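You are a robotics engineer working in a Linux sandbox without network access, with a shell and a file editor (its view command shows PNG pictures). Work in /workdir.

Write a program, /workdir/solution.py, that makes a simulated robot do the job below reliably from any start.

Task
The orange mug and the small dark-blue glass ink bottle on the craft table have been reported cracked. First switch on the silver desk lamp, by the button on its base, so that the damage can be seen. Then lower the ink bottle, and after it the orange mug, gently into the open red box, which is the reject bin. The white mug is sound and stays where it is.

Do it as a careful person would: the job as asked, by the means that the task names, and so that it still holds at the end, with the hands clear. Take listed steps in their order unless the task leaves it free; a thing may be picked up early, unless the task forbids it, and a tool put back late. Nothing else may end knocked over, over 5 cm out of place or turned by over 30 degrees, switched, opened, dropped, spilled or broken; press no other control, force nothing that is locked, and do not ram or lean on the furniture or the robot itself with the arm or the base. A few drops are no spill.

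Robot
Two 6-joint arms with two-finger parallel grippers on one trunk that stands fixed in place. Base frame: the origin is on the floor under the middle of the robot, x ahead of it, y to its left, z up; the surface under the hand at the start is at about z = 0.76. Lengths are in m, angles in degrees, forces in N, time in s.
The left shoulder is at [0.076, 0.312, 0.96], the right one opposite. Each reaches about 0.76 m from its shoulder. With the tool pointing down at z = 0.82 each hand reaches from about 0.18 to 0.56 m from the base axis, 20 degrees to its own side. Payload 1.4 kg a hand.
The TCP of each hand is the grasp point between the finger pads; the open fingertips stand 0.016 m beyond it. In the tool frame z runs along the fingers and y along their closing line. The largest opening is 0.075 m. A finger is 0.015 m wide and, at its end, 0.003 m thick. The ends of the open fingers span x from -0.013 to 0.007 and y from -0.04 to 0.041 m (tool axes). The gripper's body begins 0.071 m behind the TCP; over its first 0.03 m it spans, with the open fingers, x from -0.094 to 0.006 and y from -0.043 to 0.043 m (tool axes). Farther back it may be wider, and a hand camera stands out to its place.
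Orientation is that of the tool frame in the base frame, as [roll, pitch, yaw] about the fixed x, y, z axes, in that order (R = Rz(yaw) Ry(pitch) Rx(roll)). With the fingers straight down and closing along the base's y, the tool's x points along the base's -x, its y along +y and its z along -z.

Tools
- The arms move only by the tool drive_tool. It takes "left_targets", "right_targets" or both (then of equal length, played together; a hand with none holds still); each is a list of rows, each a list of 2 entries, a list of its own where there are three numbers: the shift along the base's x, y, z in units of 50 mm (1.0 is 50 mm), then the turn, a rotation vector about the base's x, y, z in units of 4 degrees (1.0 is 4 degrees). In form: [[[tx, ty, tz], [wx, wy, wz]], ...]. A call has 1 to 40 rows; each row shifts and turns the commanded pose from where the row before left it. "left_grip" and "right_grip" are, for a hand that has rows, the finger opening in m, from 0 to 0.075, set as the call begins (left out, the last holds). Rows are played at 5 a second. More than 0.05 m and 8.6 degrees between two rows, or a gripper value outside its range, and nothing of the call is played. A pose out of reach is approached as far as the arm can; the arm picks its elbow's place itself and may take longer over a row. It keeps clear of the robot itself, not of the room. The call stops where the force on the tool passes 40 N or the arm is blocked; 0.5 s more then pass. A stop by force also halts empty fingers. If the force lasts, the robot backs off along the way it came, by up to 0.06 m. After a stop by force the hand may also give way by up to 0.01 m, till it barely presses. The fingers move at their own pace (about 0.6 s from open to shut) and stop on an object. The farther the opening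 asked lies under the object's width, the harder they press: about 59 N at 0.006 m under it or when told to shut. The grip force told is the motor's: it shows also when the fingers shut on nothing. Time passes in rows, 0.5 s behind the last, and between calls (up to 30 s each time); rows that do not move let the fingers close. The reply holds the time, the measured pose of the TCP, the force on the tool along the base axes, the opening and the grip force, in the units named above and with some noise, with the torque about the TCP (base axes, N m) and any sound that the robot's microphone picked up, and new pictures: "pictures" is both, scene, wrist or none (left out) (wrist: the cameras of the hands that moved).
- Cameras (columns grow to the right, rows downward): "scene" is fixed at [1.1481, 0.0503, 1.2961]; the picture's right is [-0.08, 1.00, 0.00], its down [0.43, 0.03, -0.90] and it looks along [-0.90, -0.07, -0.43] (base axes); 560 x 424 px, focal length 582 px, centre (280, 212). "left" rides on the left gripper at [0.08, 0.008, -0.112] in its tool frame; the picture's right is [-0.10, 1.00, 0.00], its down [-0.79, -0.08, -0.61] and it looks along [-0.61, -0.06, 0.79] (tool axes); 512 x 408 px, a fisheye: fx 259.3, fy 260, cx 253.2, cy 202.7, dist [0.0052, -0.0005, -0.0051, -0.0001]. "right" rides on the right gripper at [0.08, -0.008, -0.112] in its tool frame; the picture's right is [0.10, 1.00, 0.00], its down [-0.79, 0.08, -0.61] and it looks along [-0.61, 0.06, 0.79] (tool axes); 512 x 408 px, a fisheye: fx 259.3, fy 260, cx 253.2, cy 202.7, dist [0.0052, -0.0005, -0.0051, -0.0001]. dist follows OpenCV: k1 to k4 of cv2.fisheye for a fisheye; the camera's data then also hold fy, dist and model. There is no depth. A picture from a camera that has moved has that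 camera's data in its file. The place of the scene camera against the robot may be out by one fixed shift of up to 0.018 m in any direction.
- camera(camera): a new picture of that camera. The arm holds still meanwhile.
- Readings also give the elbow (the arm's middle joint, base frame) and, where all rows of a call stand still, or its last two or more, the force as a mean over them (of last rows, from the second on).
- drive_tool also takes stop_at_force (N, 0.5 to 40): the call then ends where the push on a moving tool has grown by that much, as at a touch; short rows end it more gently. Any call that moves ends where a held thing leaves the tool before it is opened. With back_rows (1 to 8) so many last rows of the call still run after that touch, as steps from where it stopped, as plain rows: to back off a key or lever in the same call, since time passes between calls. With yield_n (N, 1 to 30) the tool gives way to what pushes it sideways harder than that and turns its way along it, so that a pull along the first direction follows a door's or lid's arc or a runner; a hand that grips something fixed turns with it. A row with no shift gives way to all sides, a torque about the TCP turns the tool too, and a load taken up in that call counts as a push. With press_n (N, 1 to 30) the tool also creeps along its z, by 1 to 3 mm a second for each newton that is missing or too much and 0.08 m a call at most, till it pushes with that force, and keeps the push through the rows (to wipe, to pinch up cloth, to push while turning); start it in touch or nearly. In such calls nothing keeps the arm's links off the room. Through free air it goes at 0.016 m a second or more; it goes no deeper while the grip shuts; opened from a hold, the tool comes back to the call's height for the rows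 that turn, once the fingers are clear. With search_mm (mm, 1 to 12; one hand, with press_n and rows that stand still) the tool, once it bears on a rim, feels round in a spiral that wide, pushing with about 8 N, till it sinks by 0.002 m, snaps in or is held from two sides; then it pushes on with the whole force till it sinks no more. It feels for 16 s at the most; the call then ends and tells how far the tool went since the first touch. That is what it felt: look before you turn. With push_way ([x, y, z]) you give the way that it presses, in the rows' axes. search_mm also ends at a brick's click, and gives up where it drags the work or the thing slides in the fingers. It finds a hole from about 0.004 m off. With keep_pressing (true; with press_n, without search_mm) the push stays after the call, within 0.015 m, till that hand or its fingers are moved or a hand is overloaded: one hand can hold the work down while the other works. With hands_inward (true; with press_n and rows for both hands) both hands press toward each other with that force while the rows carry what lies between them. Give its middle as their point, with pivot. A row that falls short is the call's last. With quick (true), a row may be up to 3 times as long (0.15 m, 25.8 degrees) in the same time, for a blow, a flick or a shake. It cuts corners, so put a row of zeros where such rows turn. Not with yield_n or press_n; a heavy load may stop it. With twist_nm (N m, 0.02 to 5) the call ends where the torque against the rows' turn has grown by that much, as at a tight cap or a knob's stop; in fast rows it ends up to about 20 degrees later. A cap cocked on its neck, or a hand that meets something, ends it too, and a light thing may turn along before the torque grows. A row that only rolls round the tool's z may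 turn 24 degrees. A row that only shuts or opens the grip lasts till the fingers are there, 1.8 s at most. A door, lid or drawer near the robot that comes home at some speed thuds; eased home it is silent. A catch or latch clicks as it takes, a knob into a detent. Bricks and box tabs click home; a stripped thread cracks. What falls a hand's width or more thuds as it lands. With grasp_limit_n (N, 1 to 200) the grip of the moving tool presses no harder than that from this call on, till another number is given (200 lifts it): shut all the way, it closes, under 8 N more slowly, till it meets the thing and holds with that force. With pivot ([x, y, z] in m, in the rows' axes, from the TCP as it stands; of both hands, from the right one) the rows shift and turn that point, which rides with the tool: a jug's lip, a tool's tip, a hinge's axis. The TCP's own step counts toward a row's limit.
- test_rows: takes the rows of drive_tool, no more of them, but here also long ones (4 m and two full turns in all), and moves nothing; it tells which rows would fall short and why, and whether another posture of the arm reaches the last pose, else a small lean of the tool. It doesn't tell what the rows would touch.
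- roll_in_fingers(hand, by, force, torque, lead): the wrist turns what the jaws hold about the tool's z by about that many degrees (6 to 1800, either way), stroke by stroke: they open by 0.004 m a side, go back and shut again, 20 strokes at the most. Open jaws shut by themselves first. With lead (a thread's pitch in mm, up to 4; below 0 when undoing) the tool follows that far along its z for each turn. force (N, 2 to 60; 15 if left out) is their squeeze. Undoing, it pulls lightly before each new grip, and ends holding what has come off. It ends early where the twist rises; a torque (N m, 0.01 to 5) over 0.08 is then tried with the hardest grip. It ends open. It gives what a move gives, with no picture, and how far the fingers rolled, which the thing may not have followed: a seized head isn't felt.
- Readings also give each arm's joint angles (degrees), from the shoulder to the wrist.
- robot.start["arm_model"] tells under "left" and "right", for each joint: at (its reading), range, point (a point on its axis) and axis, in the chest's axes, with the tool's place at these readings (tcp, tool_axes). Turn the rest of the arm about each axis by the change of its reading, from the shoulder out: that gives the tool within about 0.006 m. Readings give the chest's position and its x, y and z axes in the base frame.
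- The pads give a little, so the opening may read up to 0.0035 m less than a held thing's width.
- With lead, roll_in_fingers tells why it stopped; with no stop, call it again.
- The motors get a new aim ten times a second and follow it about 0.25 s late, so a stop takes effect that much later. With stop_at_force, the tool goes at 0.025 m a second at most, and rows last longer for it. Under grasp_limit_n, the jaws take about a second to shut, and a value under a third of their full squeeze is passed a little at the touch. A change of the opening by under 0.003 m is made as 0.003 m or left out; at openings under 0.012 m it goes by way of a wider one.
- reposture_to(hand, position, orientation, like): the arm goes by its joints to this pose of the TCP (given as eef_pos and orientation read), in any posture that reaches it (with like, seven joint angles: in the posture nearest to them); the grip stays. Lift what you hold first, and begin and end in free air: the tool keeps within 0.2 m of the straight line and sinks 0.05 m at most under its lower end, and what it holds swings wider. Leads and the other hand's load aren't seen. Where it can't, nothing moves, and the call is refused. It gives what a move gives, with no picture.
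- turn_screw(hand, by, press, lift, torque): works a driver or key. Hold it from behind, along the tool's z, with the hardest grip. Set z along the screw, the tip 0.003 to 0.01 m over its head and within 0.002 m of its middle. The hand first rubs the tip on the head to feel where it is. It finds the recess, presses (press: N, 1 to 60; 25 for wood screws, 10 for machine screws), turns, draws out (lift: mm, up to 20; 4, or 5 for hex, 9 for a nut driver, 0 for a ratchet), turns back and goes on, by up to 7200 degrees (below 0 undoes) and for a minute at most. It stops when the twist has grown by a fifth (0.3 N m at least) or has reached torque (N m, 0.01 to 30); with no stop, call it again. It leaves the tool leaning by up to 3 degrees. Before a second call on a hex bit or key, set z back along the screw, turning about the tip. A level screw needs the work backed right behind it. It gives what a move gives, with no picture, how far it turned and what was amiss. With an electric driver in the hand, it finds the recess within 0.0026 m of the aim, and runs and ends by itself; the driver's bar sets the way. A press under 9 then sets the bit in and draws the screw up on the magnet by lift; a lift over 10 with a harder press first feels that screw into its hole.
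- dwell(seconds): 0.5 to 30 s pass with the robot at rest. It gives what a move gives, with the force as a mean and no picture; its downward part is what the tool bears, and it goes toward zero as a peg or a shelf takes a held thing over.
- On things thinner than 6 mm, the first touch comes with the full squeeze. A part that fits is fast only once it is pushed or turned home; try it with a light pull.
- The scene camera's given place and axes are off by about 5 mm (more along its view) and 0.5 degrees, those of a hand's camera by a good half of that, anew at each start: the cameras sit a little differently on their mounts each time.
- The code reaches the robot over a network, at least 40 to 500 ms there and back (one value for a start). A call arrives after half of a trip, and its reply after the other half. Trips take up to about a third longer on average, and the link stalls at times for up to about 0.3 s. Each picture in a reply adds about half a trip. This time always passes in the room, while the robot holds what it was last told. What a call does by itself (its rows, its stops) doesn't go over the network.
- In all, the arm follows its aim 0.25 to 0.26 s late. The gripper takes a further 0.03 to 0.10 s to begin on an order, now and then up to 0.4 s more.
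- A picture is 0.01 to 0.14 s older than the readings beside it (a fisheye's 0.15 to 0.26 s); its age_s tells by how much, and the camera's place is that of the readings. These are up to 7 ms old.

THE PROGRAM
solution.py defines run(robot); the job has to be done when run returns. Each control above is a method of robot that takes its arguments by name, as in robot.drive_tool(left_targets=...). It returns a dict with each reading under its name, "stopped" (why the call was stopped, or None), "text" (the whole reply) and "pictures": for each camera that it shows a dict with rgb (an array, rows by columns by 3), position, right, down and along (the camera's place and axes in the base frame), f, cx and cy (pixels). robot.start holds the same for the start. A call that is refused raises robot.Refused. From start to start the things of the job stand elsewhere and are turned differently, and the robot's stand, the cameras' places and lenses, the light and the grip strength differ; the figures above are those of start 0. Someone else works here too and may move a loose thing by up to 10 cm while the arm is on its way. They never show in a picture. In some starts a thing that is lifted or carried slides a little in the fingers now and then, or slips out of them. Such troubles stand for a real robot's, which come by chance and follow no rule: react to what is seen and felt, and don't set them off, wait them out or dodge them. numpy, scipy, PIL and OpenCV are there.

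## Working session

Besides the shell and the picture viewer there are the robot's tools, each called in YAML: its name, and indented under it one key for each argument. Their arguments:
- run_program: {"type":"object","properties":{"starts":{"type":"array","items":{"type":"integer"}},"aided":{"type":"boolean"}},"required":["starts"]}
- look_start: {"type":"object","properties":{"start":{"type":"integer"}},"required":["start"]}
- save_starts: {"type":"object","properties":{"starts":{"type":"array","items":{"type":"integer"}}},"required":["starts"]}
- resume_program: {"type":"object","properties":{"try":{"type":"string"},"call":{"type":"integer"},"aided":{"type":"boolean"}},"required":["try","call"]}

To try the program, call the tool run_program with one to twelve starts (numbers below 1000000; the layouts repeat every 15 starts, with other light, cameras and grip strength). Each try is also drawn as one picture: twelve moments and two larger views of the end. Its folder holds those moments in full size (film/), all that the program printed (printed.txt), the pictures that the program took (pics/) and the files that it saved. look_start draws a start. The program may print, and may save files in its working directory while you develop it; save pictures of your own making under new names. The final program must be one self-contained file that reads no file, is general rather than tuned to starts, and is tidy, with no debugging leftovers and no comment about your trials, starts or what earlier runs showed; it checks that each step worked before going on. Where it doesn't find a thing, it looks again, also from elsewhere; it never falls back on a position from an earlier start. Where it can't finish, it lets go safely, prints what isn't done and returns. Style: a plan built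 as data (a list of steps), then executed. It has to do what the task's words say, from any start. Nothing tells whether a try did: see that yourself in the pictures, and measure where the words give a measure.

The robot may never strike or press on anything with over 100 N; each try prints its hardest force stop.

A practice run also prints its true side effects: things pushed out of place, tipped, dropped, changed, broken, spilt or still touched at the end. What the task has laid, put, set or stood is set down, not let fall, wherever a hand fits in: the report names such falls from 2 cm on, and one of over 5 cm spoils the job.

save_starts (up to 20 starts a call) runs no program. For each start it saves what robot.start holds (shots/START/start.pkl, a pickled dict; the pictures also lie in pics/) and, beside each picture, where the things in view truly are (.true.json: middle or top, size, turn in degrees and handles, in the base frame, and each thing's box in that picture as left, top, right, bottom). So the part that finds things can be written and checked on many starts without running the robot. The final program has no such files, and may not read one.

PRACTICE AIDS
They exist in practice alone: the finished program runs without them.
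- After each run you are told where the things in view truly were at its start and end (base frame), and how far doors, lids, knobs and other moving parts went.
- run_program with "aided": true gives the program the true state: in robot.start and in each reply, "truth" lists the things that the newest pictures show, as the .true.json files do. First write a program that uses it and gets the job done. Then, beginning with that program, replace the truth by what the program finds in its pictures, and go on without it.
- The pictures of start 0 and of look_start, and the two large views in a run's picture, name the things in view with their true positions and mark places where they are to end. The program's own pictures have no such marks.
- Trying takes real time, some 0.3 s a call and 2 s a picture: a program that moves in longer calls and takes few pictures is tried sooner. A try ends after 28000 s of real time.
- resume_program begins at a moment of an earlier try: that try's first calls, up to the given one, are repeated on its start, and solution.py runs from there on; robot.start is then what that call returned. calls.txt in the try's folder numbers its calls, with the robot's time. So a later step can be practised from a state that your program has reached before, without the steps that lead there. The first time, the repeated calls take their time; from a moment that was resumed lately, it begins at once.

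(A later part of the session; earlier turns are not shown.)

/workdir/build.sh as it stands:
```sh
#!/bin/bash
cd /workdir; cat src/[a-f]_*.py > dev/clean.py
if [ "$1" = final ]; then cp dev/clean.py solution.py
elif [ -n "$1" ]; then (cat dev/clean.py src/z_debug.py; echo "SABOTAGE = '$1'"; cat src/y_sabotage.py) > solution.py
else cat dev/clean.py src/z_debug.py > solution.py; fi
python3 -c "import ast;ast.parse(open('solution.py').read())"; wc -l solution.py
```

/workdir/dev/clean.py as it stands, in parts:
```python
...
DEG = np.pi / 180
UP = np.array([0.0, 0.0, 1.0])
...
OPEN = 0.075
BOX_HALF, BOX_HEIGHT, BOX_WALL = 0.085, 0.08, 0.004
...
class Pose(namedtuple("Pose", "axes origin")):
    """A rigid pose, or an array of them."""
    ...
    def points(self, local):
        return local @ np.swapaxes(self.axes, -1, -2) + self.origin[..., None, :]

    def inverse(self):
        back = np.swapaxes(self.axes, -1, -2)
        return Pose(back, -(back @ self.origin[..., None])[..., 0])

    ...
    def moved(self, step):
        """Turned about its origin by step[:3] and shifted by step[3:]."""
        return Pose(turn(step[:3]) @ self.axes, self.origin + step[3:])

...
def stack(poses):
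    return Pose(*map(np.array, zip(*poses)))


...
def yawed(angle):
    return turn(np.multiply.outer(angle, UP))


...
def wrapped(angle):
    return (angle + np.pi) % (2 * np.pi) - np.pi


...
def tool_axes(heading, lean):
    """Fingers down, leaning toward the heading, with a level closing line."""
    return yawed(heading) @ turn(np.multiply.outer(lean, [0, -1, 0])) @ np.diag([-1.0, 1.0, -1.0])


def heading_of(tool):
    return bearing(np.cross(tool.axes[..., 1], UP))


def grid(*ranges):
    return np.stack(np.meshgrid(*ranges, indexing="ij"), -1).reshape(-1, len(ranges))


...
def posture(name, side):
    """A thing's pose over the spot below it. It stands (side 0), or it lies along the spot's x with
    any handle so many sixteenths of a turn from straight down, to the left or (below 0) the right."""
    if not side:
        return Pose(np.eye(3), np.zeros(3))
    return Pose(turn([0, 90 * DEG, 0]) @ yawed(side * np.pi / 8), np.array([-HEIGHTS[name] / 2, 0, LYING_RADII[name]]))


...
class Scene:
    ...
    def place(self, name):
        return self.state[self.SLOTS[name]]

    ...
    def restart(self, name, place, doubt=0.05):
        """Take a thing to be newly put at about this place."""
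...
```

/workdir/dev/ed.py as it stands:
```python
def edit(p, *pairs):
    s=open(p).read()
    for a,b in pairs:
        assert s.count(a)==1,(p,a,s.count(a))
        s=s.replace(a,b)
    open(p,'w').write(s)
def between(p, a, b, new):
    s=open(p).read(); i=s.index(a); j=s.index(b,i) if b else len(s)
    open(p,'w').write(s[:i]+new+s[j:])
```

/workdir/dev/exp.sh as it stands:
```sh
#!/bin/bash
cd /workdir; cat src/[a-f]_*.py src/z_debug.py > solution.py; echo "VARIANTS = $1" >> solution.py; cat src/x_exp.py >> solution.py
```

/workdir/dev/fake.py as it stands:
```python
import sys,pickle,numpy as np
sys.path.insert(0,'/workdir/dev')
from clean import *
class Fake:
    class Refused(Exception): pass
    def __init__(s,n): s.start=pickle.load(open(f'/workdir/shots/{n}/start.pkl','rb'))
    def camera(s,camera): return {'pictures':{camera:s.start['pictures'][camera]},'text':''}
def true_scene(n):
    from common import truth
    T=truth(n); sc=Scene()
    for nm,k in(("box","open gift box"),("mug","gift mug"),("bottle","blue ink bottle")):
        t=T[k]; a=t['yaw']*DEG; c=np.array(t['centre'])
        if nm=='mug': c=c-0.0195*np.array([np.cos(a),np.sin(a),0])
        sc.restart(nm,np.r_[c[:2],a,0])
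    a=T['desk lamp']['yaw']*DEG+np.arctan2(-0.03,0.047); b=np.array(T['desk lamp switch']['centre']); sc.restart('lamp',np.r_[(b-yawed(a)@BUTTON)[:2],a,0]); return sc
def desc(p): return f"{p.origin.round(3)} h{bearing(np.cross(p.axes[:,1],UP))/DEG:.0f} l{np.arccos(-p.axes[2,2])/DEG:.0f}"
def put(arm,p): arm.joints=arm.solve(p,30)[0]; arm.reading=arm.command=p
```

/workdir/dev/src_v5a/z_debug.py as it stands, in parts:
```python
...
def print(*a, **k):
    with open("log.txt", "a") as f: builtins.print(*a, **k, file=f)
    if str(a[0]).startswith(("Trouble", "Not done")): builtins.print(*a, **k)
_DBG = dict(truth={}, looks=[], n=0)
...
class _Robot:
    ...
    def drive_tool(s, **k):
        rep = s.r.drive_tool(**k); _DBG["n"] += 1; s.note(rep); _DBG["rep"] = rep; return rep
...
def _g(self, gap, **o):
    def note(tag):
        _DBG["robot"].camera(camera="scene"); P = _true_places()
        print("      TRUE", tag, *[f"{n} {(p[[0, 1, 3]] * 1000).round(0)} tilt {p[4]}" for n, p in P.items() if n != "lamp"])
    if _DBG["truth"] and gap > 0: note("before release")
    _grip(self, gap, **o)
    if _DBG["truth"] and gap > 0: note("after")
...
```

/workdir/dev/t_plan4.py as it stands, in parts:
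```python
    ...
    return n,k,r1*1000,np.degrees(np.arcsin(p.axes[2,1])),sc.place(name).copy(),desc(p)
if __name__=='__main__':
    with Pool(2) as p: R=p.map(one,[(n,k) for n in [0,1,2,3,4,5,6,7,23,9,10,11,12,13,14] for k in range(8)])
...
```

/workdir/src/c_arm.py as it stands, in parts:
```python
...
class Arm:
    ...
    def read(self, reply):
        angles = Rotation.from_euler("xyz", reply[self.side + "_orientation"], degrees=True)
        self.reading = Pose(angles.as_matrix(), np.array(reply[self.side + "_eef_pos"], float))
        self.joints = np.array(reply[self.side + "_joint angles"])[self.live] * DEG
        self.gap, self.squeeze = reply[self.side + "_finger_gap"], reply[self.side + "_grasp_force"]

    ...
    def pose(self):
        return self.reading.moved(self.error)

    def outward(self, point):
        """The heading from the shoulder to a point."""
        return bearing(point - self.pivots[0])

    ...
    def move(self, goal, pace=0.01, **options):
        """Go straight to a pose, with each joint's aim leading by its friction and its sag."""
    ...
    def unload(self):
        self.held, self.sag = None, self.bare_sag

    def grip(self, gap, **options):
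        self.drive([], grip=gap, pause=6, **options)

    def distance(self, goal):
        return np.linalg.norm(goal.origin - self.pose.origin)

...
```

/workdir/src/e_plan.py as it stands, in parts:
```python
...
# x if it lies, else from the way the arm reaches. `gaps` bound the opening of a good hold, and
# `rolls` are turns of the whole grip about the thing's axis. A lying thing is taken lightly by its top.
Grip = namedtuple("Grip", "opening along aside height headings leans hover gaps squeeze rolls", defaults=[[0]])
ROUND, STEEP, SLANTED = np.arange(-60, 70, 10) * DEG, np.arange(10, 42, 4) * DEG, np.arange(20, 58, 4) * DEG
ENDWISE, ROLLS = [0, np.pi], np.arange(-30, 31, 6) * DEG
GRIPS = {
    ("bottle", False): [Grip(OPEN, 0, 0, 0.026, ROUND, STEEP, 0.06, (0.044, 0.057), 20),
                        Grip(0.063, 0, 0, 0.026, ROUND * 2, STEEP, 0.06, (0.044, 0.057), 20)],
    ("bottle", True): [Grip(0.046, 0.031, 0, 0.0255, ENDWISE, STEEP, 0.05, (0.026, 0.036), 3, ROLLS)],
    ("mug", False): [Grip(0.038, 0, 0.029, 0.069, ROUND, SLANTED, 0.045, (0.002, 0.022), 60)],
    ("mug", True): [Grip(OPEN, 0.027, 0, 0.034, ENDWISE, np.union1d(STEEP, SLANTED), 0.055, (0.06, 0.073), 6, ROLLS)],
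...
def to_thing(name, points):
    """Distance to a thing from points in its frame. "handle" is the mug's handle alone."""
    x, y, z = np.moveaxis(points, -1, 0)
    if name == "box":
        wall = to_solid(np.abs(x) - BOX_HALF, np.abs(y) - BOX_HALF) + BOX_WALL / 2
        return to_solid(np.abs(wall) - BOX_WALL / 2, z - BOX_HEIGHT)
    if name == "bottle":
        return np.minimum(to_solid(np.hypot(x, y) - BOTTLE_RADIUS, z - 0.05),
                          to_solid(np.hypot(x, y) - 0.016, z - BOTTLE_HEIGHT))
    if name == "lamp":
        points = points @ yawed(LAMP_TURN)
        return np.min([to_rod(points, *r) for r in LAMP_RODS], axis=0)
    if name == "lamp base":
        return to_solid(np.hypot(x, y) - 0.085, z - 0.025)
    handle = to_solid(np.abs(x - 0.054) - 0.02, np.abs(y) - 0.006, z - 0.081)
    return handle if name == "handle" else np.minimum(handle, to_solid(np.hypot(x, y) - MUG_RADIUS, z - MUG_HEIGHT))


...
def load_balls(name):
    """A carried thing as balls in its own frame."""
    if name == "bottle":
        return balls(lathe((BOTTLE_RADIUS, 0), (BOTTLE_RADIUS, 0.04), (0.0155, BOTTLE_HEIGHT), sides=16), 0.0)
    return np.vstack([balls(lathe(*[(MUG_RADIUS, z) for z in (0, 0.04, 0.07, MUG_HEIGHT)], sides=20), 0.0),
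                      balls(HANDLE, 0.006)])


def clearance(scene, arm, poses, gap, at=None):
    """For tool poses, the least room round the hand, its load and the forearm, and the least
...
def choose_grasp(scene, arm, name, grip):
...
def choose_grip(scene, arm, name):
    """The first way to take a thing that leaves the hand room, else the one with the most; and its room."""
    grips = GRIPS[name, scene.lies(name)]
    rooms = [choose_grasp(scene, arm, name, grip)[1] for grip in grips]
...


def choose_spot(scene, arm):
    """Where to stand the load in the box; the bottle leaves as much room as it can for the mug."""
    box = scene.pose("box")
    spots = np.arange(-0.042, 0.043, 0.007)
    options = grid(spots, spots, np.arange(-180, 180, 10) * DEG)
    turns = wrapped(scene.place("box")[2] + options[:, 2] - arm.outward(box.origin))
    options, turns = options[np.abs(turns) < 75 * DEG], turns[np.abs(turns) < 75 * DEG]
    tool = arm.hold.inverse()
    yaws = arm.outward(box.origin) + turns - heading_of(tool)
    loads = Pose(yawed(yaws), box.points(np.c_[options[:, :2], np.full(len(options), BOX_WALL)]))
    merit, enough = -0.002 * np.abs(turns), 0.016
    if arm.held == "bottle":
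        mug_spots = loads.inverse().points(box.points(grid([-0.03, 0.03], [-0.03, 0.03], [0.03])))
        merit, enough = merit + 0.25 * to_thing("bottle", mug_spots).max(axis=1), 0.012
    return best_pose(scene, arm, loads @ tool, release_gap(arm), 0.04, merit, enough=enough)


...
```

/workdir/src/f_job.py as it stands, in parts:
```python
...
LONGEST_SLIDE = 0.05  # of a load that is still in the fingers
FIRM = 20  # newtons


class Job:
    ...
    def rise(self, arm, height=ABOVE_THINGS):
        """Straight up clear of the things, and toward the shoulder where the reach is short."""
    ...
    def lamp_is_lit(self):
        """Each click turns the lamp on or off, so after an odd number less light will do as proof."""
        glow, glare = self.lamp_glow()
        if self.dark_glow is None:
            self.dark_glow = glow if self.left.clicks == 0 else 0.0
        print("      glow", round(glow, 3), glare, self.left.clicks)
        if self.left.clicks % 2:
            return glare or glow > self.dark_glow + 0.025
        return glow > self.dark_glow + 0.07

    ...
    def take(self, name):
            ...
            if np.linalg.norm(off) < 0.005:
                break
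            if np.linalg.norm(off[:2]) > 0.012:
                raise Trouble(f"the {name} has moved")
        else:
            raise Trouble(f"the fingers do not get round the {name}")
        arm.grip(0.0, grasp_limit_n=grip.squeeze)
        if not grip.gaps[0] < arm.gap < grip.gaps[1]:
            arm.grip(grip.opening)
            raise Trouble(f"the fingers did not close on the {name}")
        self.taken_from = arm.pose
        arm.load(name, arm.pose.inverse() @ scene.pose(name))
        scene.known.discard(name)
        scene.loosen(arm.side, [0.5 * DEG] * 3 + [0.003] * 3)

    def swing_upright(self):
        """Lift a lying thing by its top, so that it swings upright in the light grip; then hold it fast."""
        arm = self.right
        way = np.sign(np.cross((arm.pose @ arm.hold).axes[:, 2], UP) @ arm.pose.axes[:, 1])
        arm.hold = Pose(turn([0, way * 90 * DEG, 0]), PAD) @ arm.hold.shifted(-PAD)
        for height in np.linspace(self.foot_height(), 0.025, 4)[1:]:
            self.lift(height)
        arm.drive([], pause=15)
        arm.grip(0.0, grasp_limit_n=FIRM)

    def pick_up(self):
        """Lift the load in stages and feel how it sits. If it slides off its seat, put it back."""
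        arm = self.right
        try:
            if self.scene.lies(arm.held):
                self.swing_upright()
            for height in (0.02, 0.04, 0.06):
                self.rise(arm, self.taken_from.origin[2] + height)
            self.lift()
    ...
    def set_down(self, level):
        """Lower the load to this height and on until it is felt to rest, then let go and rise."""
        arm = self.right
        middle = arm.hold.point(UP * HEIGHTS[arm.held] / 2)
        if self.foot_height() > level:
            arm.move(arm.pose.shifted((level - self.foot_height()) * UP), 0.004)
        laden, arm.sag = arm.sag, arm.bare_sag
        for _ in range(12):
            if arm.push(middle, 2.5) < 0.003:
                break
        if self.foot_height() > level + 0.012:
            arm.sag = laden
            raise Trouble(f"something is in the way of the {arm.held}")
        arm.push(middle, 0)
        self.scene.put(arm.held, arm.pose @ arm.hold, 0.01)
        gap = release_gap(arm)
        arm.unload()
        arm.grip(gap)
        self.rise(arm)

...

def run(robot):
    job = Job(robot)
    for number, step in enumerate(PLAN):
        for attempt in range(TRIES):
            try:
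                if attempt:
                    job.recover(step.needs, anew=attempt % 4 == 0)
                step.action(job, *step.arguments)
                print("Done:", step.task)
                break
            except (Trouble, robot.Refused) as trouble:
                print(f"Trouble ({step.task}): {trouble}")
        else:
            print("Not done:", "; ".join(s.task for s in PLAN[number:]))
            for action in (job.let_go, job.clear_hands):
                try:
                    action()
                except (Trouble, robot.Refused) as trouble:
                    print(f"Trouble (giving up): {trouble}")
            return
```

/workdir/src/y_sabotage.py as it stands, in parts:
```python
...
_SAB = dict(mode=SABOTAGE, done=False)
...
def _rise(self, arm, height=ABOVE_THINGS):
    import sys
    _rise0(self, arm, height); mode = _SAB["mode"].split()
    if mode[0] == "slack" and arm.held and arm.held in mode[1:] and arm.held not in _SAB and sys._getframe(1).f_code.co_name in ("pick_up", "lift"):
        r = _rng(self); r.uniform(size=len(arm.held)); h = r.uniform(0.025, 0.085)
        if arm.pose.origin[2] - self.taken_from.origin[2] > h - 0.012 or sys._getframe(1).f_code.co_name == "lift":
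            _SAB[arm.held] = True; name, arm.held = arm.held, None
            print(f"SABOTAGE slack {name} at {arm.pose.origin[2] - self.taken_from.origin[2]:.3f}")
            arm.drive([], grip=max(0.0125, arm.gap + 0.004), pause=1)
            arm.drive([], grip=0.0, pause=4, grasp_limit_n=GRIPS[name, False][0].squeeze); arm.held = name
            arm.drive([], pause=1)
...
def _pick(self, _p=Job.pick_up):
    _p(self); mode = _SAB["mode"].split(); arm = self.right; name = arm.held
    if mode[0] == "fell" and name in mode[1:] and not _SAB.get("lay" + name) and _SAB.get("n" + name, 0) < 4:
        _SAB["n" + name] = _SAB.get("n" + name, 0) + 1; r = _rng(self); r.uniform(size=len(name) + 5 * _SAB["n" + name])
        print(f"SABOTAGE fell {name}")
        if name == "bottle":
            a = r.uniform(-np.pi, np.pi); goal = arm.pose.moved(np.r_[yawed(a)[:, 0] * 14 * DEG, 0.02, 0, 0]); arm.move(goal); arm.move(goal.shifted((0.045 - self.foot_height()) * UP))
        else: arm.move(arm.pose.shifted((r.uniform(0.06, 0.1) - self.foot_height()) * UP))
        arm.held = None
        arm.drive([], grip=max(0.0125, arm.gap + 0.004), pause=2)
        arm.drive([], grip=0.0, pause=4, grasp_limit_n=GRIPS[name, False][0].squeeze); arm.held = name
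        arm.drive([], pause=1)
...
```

```bash
cd /workdir && cp -r src dev/src_v5b && cat dev/ed.py && python3 - <<'E'
import sys; sys.path.insert(0,'dev')
from ed import *
edit('src/e_plan.py',
('''# `rolls` are turns of the whole grip about the thing's axis. A lying thing is taken lightly by its top.
''','''# `rolls` are turns of the whole grip about the thing's axis. A lying mug is taken lightly by its top.
'''),
('''ENDWISE, ROLLS = [0, np.pi], np.arange(-30, 31, 6) * DEG
''','''ENDWISE, CROSSWISE, ROLLS = [0, np.pi], [-np.pi / 2, np.pi / 2], np.arange(-30, 31, 6) * DEG
'''),
('''    ("bottle", True): [Grip(0.046, 0.031, 0, 0.0255, ENDWISE, STEEP, 0.05, (0.026, 0.036), 3, ROLLS)],
''','''    ("bottle", True): [Grip(0.066, -0.011, 0, 0.018, ENDWISE, STEEP, 0.055, (0.044, 0.057), 20),
                       Grip(OPEN, 0, 0, 0.025, CROSSWISE, STEEP, 0.05, (0.062, 0.073), 20),
                       Grip(0.046, 0.031, 0, 0.0255, ENDWISE, STEEP, 0.05, (0.026, 0.036), 20, ROLLS)],
'''))
between('src/e_plan.py','def choose_spot(','    if arm.held == "bottle":','''def choose_spot(scene, arm):
    """Where to set the load down in the box; the bottle leaves as much room as it can for the mug."""
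    box, side = scene.pose("box"), scene.side(arm.held)
    spots = np.arange(-0.042, 0.043, 0.007)
    options = grid(spots, spots, np.arange(-180, 180, 10) * DEG, ROLLS[3:8:2] if side else [0])
    turns = wrapped(scene.place("box")[2] + options[:, 2] - arm.outward(box.origin))
    options, turns = options[np.abs(turns) < 75 * DEG], turns[np.abs(turns) < 75 * DEG]
    rests, tool = posture(arm.held, side) @ Pose(yawed(options[:, 3]), np.zeros(3)), arm.hold.inverse()
    yaws = arm.outward(box.origin) + turns - heading_of(rests @ tool)
    loads = Pose(yawed(yaws), box.points(np.c_[options[:, :2], np.full(len(options), BOX_WALL)])) @ rests
    merit, enough = -0.002 * (np.abs(turns) + np.abs(options[:, 3])), 0.016
''')
E
sed -n '/^def choose_spot/,/^def release_gap/p' src/e_plan.py; grep -h "^V\| V" runs/032_*/printed.txt | head -30
```

```text
def edit(p, *pairs):
    s=open(p).read()
    for a,b in pairs:
        assert s.count(a)==1,(p,a,s.count(a))
        s=s.replace(a,b)
    open(p,'w').write(s)
def between(p, a, b, new):
    s=open(p).read(); i=s.index(a); j=s.index(b,i) if b else len(s)
    open(p,'w').write(s[:i]+new+s[j:])
def choose_spot(scene, arm):
    """Where to set the load down in the box; the bottle leaves as much room as it can for the mug."""
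    box, side = scene.pose("box"), scene.side(arm.held)
    spots = np.arange(-0.042, 0.043, 0.007)
    options = grid(spots, spots, np.arange(-180, 180, 10) * DEG, ROLLS[3:8:2] if side else [0])
    turns = wrapped(scene.place("box")[2] + options[:, 2] - arm.outward(box.origin))
    options, turns = options[np.abs(turns) < 75 * DEG], turns[np.abs(turns) < 75 * DEG]
    rests, tool = posture(arm.held, side) @ Pose(yawed(options[:, 3]), np.zeros(3)), arm.hold.inverse()
    yaws = arm.outward(box.origin) + turns - heading_of(rests @ tool)
    loads = Pose(yawed(yaws), box.points(np.c_[options[:, :2], np.full(len(options), BOX_WALL)])) @ rests
    merit, enough = -0.002 * (np.abs(turns) + np.abs(options[:, 3])), 0.016
    if arm.held == "bottle":
        mug_spots = loads.inverse().points(box.points(grid([-0.03, 0.03], [-0.03, 0.03], [0.03])))
        merit, enough = merit + 0.25 * to_thing("bottle", mug_spots).max(axis=1), 0.012
    return best_pose(scene, arm, loads @ tool, release_gap(arm), 0.04, merit, enough=enough)


def release_gap(arm):
V7 h9 true 5@180 -> [48. 47.] z0.79 tilt 91
V16 h7 true 14@-157 -> [50. 13.] z0.79 tilt 91
V7 h7 true 5@180 -> [ 19. -25.] z0.79 tilt 91
V16 h9 true 14@-157 -> [75. 38.] z0.79 tilt 91
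V7 h8 true 5@180 -> [47. 22.] z0.79 tilt 91
V16 h7 true 15@-164 -> [49. 12.] z0.79 tilt 91
V16 h8 true 14@-153 -> [61. 42.] z0.79 tilt 85
V7 h7 true 6@180 -> [46.  3.] z0.79 tilt 91
V16 h8 true 14@-157 -> [60. 43.] z0.79 tilt 91
V16 h8 true 14@-153 -> [49. 29.] z0.79 tilt 91
```

```bash
cd /workdir && ./build.sh final >/dev/null && cd dev && cat > t_plan5.py <<'E'
# bottle lying in the pocket: room for grip, and for laying it in the box, and for the mug afterwards
from fake import *
from multiprocessing import Pool
def one(a_):
    n,k=a_; r=np.random.default_rng(n*100+k); name='bottle'
    f=Fake(n); j=Job(f); sc=true_scene(n); a=j.right
    home=Pose(tool_axes(.2,.4),np.array([.33,-.08,1.03])); put(a,home)
    m0=sc.place(name).copy()
    for _ in range(300):
        an=r.uniform(-30,55)*DEG; d=r.uniform(.03,.085); sc.restart(name,np.r_[m0[:2]+d*np.array([np.cos(an),np.sin(an)]),an+r.normal()*35*DEG,3])
        b=load_balls(name); pts=sc.pose(name).points(b[:,:3])
        if min((to_thing(s,sc.pose(nm).inverse().points(pts))-b[:,3]).min() for s,nm in(('box','box'),('lamp base','lamp'),('mug','mug')))>0: break
    a.gap=OPEN; pl=sc.place(name).copy()-np.r_[m0[:2],0,0]
    gs=GRIPS[name,True]; rooms=[choose_grasp(sc,a,name,g)[1]*1000 for g in gs]
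    g=choose_grip(sc,a,name)[0]; p,r1=choose_grasp(sc,a,name,g); gi=[x is g for x in gs].index(True); put(a,p)
    a.held,a.hold,a.gap=name,p.inverse()@sc.pose(name),np.mean(g.gaps); sc.known.discard(name)
    q,r2=choose_spot(sc,a); put(a,q); sc.put(name,q@a.hold); a.held=None; a.gap=OPEN; put(a,home)
    g=choose_grip(sc,a,'mug')[0]; p3,r3=choose_grasp(sc,a,'mug',g); put(a,p3)
    a.held,a.hold,a.gap='mug',p3.inverse()@sc.pose('mug'),.006; sc.known.discard('mug')
    q3,r4=choose_spot(sc,a)
    return n,k,r1*1000,r2*1000,r4*1000,gi,rooms,pl,desc(p),desc(q)
if __name__=='__main__':
    with Pool(2) as p: R=p.map(one,[(n,k) for n in [0,1,2,3,4,5,6,7,23,9,10,11,12,13,14] for k in range(4)])
    A=np.array([r[2:6] for r in R]); print(len(A),'ok',(A[:,:3]>-3).sum(0),'>3',(A[:,:3]>3).sum(0),np.percentile(A[:,:3],[0,10,25,50],axis=0).round(0).T.tolist(),np.bincount(A[:,3].astype(int)))
    for r in R:
        if min(r[2:5])<1 or r[5]: print(r[0],r[1],'%.0f %.0f %.0f g%d'%r[2:6],np.round(r[6]),(r[7]*[1000,1000,57.3,1]).round(0),r[8],'|',r[9])
E
time OMP_NUM_THREADS=1 python3 t_plan5.py
```

```text
60 ok [56 60 60] >3 [46 60 60] [[-6.0, -0.0, 4.0, 10.0], [10.0, 11.0, 11.0, 12.0], [4.0, 8.0, 11.0, 11.0]] [35 18  7]
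0 0 -4 12 13 g2 [   -6. -3824.    -4.] [41. 18. 47.  3.] [0.477 0.095 0.789] h47 l38 | [ 0.465 -0.099  0.793] h3 l40
0 1 8 14 10 g1 [-17.   8.   1.] [ 57. -32. -64.   3.] [0.471 0.025 0.791] h26 l18 | [ 0.42  -0.125  0.797] h-7 l6
0 2 -6 10 11 g0 [ -6. -26. -16.] [55. 27. 15.  3.] [0.457 0.082 0.783] h15 l26 | [ 0.446 -0.109  0.787] h23 l28
1 2 19 14 13 g1 [ 3. 19. 19.] [ 36.  -6. -60.   3.] [0.399 0.001 0.79 ] h30 l26 | [ 0.385 -0.216  0.796] h-4 l14
2 0 14 12 8 g1 [-14.  14.  14.] [ 50.   1. -73.   3.] [ 0.363 -0.041  0.79 ] h17 l30 | [ 0.338 -0.236  0.794] h17 l30
2 2 -0 13 4 g0 [-0. -5. -5.] [ 54.  -1. -39.   3.] [ 0.359 -0.029  0.782] h-39 l38 | [ 0.293 -0.218  0.786] h57 l40
3 2 6 13 13 g1 [-1.  6.  7.] [39. 12. 78.  3.] [0.403 0.073 0.791] h-12 l18 | [ 0.307 -0.18   0.797] h3 l6
4 1 5 14 13 g1 [1. 5. 3.] [ 58. -27. -27.   3.] [0.475 0.027 0.79 ] h63 l26 | [ 0.415 -0.178  0.796] h43 l14
4 2 15 14 13 g1 [-3.676e+03  1.500e+01  2.000e+00] [ 68. -20. -54.   3.] [0.482 0.035 0.79 ] h36 l26 | [ 0.415 -0.178  0.796] h43 l14
4 3 5 13 13 g1 [ 1.  5. 13.] [ 36. -20. -67.   3.] [0.451 0.037 0.792] h23 l14 | [ 0.416 -0.176  0.797] h33 l2
5 0 -0 13 13 g1 [-3. -0. -7.] [ 56.   5. -44.   3.] [ 0.37  -0.041  0.789] h46 l38 | [ 0.339 -0.173  0.794] h3 l26
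5 1 1 13 13 g1 [ 1.  1. -2.] [33. 20. 53.  3.] [ 0.357 -0.024  0.792] h143 l10 | [ 0.256 -0.17   0.796] h3 l10
5 2 -0 13 13 g1 [-1. -0. -2.] [ 48. -16. -34.   3.] [ 0.364 -0.062  0.789] h56 l38 | [ 0.339 -0.173  0.794] h3 l26
23 0 12 12 11 g1 [-9. 12.  0.] [ 67. -29. -30.   3.] [0.433 0.024 0.79 ] h60 l30 | [ 0.401 -0.089  0.794] h37 l30
23 2 8 13 11 g2 [ 3. -2.  8.] [34. -7. 15.  3.] [0.427 0.059 0.79 ] h15 l34 | [ 0.36  -0.081  0.794] h37 l36
9 3 14 14 13 g1 [-11.  14.   3.] [ 64. -22. -53.   3.] [ 0.429 -0.016  0.791] h37 l22 | [ 0.381 -0.16   0.796] h-21 l10
10 0 12 14 13 g1 [-14.  12.   5.] [ 58. -13. -57.   3.] [0.422 0.043 0.79 ] h33 l26 | [ 0.305 -0.14   0.796] h-10 l14
10 3 22 14 13 g1 [-5. 22. 17.] [ 43. -11. -64.   3.] [0.406 0.046 0.79 ] h26 l26 | [ 0.305 -0.14   0.796] h-10 l14
11 2 4 14 16 g1 [-9.  4.  2.] [34. 12. 58.  3.] [ 0.398 -0.025  0.791] h-32 l18 | [ 0.394 -0.28   0.797] h15 l6
11 3 20 12 11 g1 [-16.  20.   5.] [ 31.  -8. -81.   3.] [ 0.394 -0.049  0.789] h9 l34 | [ 0.461 -0.242  0.793] h25 l34
12 0 -4 11 5 g0 [ -4. -12.  -5.] [34. 14. 20.  3.] [0.436 0.068 0.782] h20 l38 | [ 0.456 -0.171  0.786] h35 l40
12 1 3 11 15 g2 [  -20. -2431.     3.] [38.  8. 49.  3.] [0.472 0.086 0.789] h49 l47 | [ 0.469 -0.172  0.793] h55 l47
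12 2 -3 12 14 g2 [   -4. -1852.    -3.] [28. 23. 35.  3.] [0.466 0.097 0.789] h35 l38 | [ 0.467 -0.171  0.793] h45 l40
12 3 5 12 15 g2 [-14. -15.   5.] [32.  8. 52.  3.] [0.465 0.088 0.79 ] h52 l35 | [ 0.469 -0.171  0.794] h55 l35
13 0 -1 13 15 g2 [-5. -1. -1.] [23. 26. 54.  3.] [0.407 0.055 0.79 ] h54 l34 | [ 0.419 -0.126  0.794] h-9 l36
13 2 1 14 12 g1 [-18.   1.  -1.] [ 31. -10. -70.   3.] [ 0.395 -0.002  0.79 ] h20 l26 | [ 0.368 -0.142  0.796] h-19 l14
13 3 7 13 12 g1 [-13.   7.   4.] [29. 14. 73.  3.] [0.393 0.026 0.791] h-17 l18 | [ 0.364 -0.156  0.797] h-9 l6
14 0 1 12 16 g2 [-1. -2.  1.] [41. -5. 42.  3.] [ 0.427 -0.028  0.79 ] h42 l41 | [ 0.379 -0.232  0.794] h22 l41
real	0m58.972s
user	1m32.804s
sys	0m11.638s
```

```bash
cd /workdir && python3 - <<'E'
import sys; sys.path.insert(0,'dev')
from ed import *
edit('src/c_arm.py',
('''    def distance(self, goal):
''','''    def release(self, gap):
        """Open the fingers. They leave out a very short step, which a harder squeeze makes longer."""
        self.grip(gap)
        if self.squeeze > 3:
            self.grip(0.0, grasp_limit_n=60)
            self.grip(gap)

    def distance(self, goal):
'''))
edit('src/e_plan.py',
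('(0.026, 0.036), 20, ROLLS)','(0.026, 0.036), 40, ROLLS)'),
('ROLLS[3:8:2] if side else [0]','np.array([-12, 0, 12]) * DEG if side else [0]'))
edit('src/f_job.py',
('''FIRM = 20  # newtons
''','''CARRY_TILT = np.array([4, -9, 0]) * DEG  # top toward the robot
FIRM = 20  # newtons
'''),
('''            arm.grip(grip.opening)
''','''            arm.release(grip.opening)
'''),
('''        arm.unload()
        arm.grip(gap)
''','''        arm.unload()
        arm.release(gap)
'''),
('''        """Lift a lying thing by its top, so that it swings upright in the light grip; then hold it fast."""
''','''        """Lift the lying mug by its top, so that it swings upright in the light grip; then hold it fast."""
'''),
('''        arm.grip(0.0, grasp_limit_n=FIRM)
''','''        arm.grip(0.0, grasp_limit_n=FIRM)
        self.scene.place("mug")[3] = 0

    def tilt_bottle(self):
        """Tilt the bottle a little, so that in a fall it would topple away from the table's near edge."""
        arm = self.right
        tilted = arm.pose.moved(np.r_[CARRY_TILT, 0.01 * UP])
        if np.min(clearance(self.scene, arm, stack([tilted]), arm.gap)) > 0.003:
            arm.move(tilted)
'''),
('''        arm = self.right
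        try:
            if self.scene.lies(arm.held):
                self.swing_upright()
            for height in (0.02, 0.04, 0.06):
                self.rise(arm, self.taken_from.origin[2] + height)
''','''        arm = self.right
        lies = self.scene.lies(arm.held)
        try:
            if arm.held == "mug" and lies:
                self.swing_upright()
            self.rise(arm, self.taken_from.origin[2] + 0.02)
            if arm.held == "bottle" and not lies:
                self.tilt_bottle()
            for height in (0.04, 0.06):
                self.rise(arm, self.taken_from.origin[2] + height)
'''),
('''        print("      glow", round(glow, 3), glare, self.left.clicks)
''',''))
s=open('src/z_debug.py').read()
s=s.replace("def run(robot):\n    _DBG['robot']","""def _glow(self, _g=Job.lamp_glow):
    g = _g(self); print("      glow", round(g[0], 3), g[1], self.left.clicks); return g
Job.lamp_glow = _glow
def run(robot):
    _DBG['robot']""")
open('src/z_debug.py','w').write(s)
E
grep -n "^#13[3-8] " runs/031_start302/log.txt | cut -c1-220; sed -n 133,138p runs/031_start302/calls.txt | cut -c1-200
cat > solution.py <<'E'
def run(robot):
    z=[[[0,0,0],[0,0,0]]]*6
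    def show(t,r): print(t,r["right_finger_gap"],r["right_grasp_force"])
    show("start",robot.start)
    show("open",robot.drive_tool(right_targets=z,right_grip=0.075))
    show("hard",robot.drive_tool(right_targets=z,right_grip=0.0,grasp_limit_n=60))
    show("open",robot.drive_tool(right_targets=z,right_grip=0.075))
E
```

```text
169:#133 t=286.6 r move<settle<take at [0.294 0.024 0.797] off [-0.6 -1.7 -3.7] 0.5deg gap 0.075 sq 0.1 F [0.1, 3.4, -0.4] q3 102 sag [ 0.2 -0.2  0.9]  
170:#134 t=288.5 r move<settle<take at [0.295 0.023 0.798] off [ 0.1 -2.4 -2.5] 0.7deg gap 0.075 sq 0.0 F [0.3, 1.2, -1.9] q3 101 sag [ 0.1 -0.2  0.9]  
171:#135   LOOK r err [-4.6 -1.2  0.4] [10. -1. -4.] box(5,1,1) mug(-4,-1,98)TILT89.0LIES[326.  10. 156.] TRULYMOVED mug [  2. -11.] -5deg 0.5s
172:#136 t=292.4 r grip<_g<take at [0.293 0.027 0.799]  gap 0.073 sq 10.6 F [0.2, 2.2, -0.6] q3 101 sag [-0.  -0.1  0.8]  
174:#138 t=295.4 r grip<_g<take at [0.293 0.027 0.799]  gap 0.073 sq 10.7 F [0.9, 2.9, -1.5] q3 101 sag [-0.  -0.1  0.8]  
133 286.6 s drive_tool
134 288.5 s drive_tool
135 289.0 s camera
136 292.4 s drive_tool
137 292.9 s camera
138 295.4 s drive_tool
```

resume_program:
  try: "031_start302"
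  call: 136

```text
start 302: the program ran to its end; ended at 300 s after 3 calls; force stops 0; side effects: gift mug is still touched; gift mug was dropped, not set down; gift mug was let fall 9 cm into its place; picture: runs/033_start302/film.png
truly, at the start (base frame, m): desk lamp switch middle [0.353, 0.127, 0.782], slid to -0.0 (shut 0.0, open 0.002); blue ink bottle middle [0.32, -0.04, 0.794], turned -90.0 degrees; open gift box middle [0.314, -0.239, 0.8], turned -53.0 degrees; gift mug middle [0.459, -0.02, 0.805], turned 0.0 degrees; lid middle [0.32, -0.04, 0.823], turned -90.0 degrees; marker pen middle [0.54, -0.14, 0.769], turned -82.0 degrees; transfer mug middle [0.399, -0.44, 0.805], turned 0.0 degrees; desk lamp middle [0.4, 0.199, 0.988], turned 180.0 degrees; glue stick middle [0.56, -0.02, 0.808], turned -90.0 degrees; roll of washi tape middle [0.55, -0.28, 0.767], turned -90.0 degrees; pencil middle [0.585, -0.14, 0.764], turned -95.0 degrees; roll of washi tape middle [0.58, -0.33, 0.767], turned -90.0 degrees; roll of washi tape middle [0.55, -0.38, 0.767], turned -90.0 degrees; pulp coaster middle [0.57, 0.5, 0.761], turned -90.0 degrees
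truly, at the end (base frame, m): desk lamp switch middle [0.353, 0.127, 0.782], slid to -0.0 (shut 0.0, open 0.002); blue ink bottle middle [0.283, -0.203, 0.789], turned -58.0 degrees; open gift box middle [0.314, -0.239, 0.8], turned -53.0 degrees; gift mug middle [0.33, 0.011, 0.81], turned 57.0 degrees; desk lamp middle [0.4, 0.199, 0.988], turned 180.0 degrees; lid middle [0.307, -0.186, 0.789], turned -58.0 degrees; glue stick middle [0.56, -0.02, 0.808], turned -90.0 degrees; marker pen middle [0.54, -0.14, 0.769], turned -82.0 degrees; invitation box middle [0.585, 0.15, 0.766], turned -93.0 degrees; pencil middle [0.585, -0.14, 0.764], turned -95.0 degrees; pulp coaster middle [0.57, 0.5, 0.761], turned -90.0 degrees; roll of washi tape middle [0.55, -0.28, 0.767], turned -90.0 degrees; invitation box middle [0.6, 0.32, 0.766], turned -91.0 degrees; leather coaster middle [0.7, 0.02, 0.762], turned -90.0 degrees; leather coaster middle [0.705, -0.095, 0.762], turned -90.0 degrees
truly, parts that move: desk lamp switch slides from 0 (shut) to 2 (open) mm: -0 at the start, -0 to 1.6 on the way, -0 at the end
start 0.073 10.7
open 0.073 10.3
hard 0.0725 51.7
open 0.075 0.1
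```

```bash
cd /workdir && python3 - <<'E'
import sys; sys.path.insert(0,'dev')
from ed import *
edit('src/y_sabotage.py',('not _SAB.get("lay" + name) and','not _SAB.get("lay" + name) and not self.scene.lies(name) and'),('h = r.uniform(0.025, 0.085)','h = r.uniform(0.045, 0.1)'))
E
./build.sh "slack bottle"
```

```text
1628 solution.py
```

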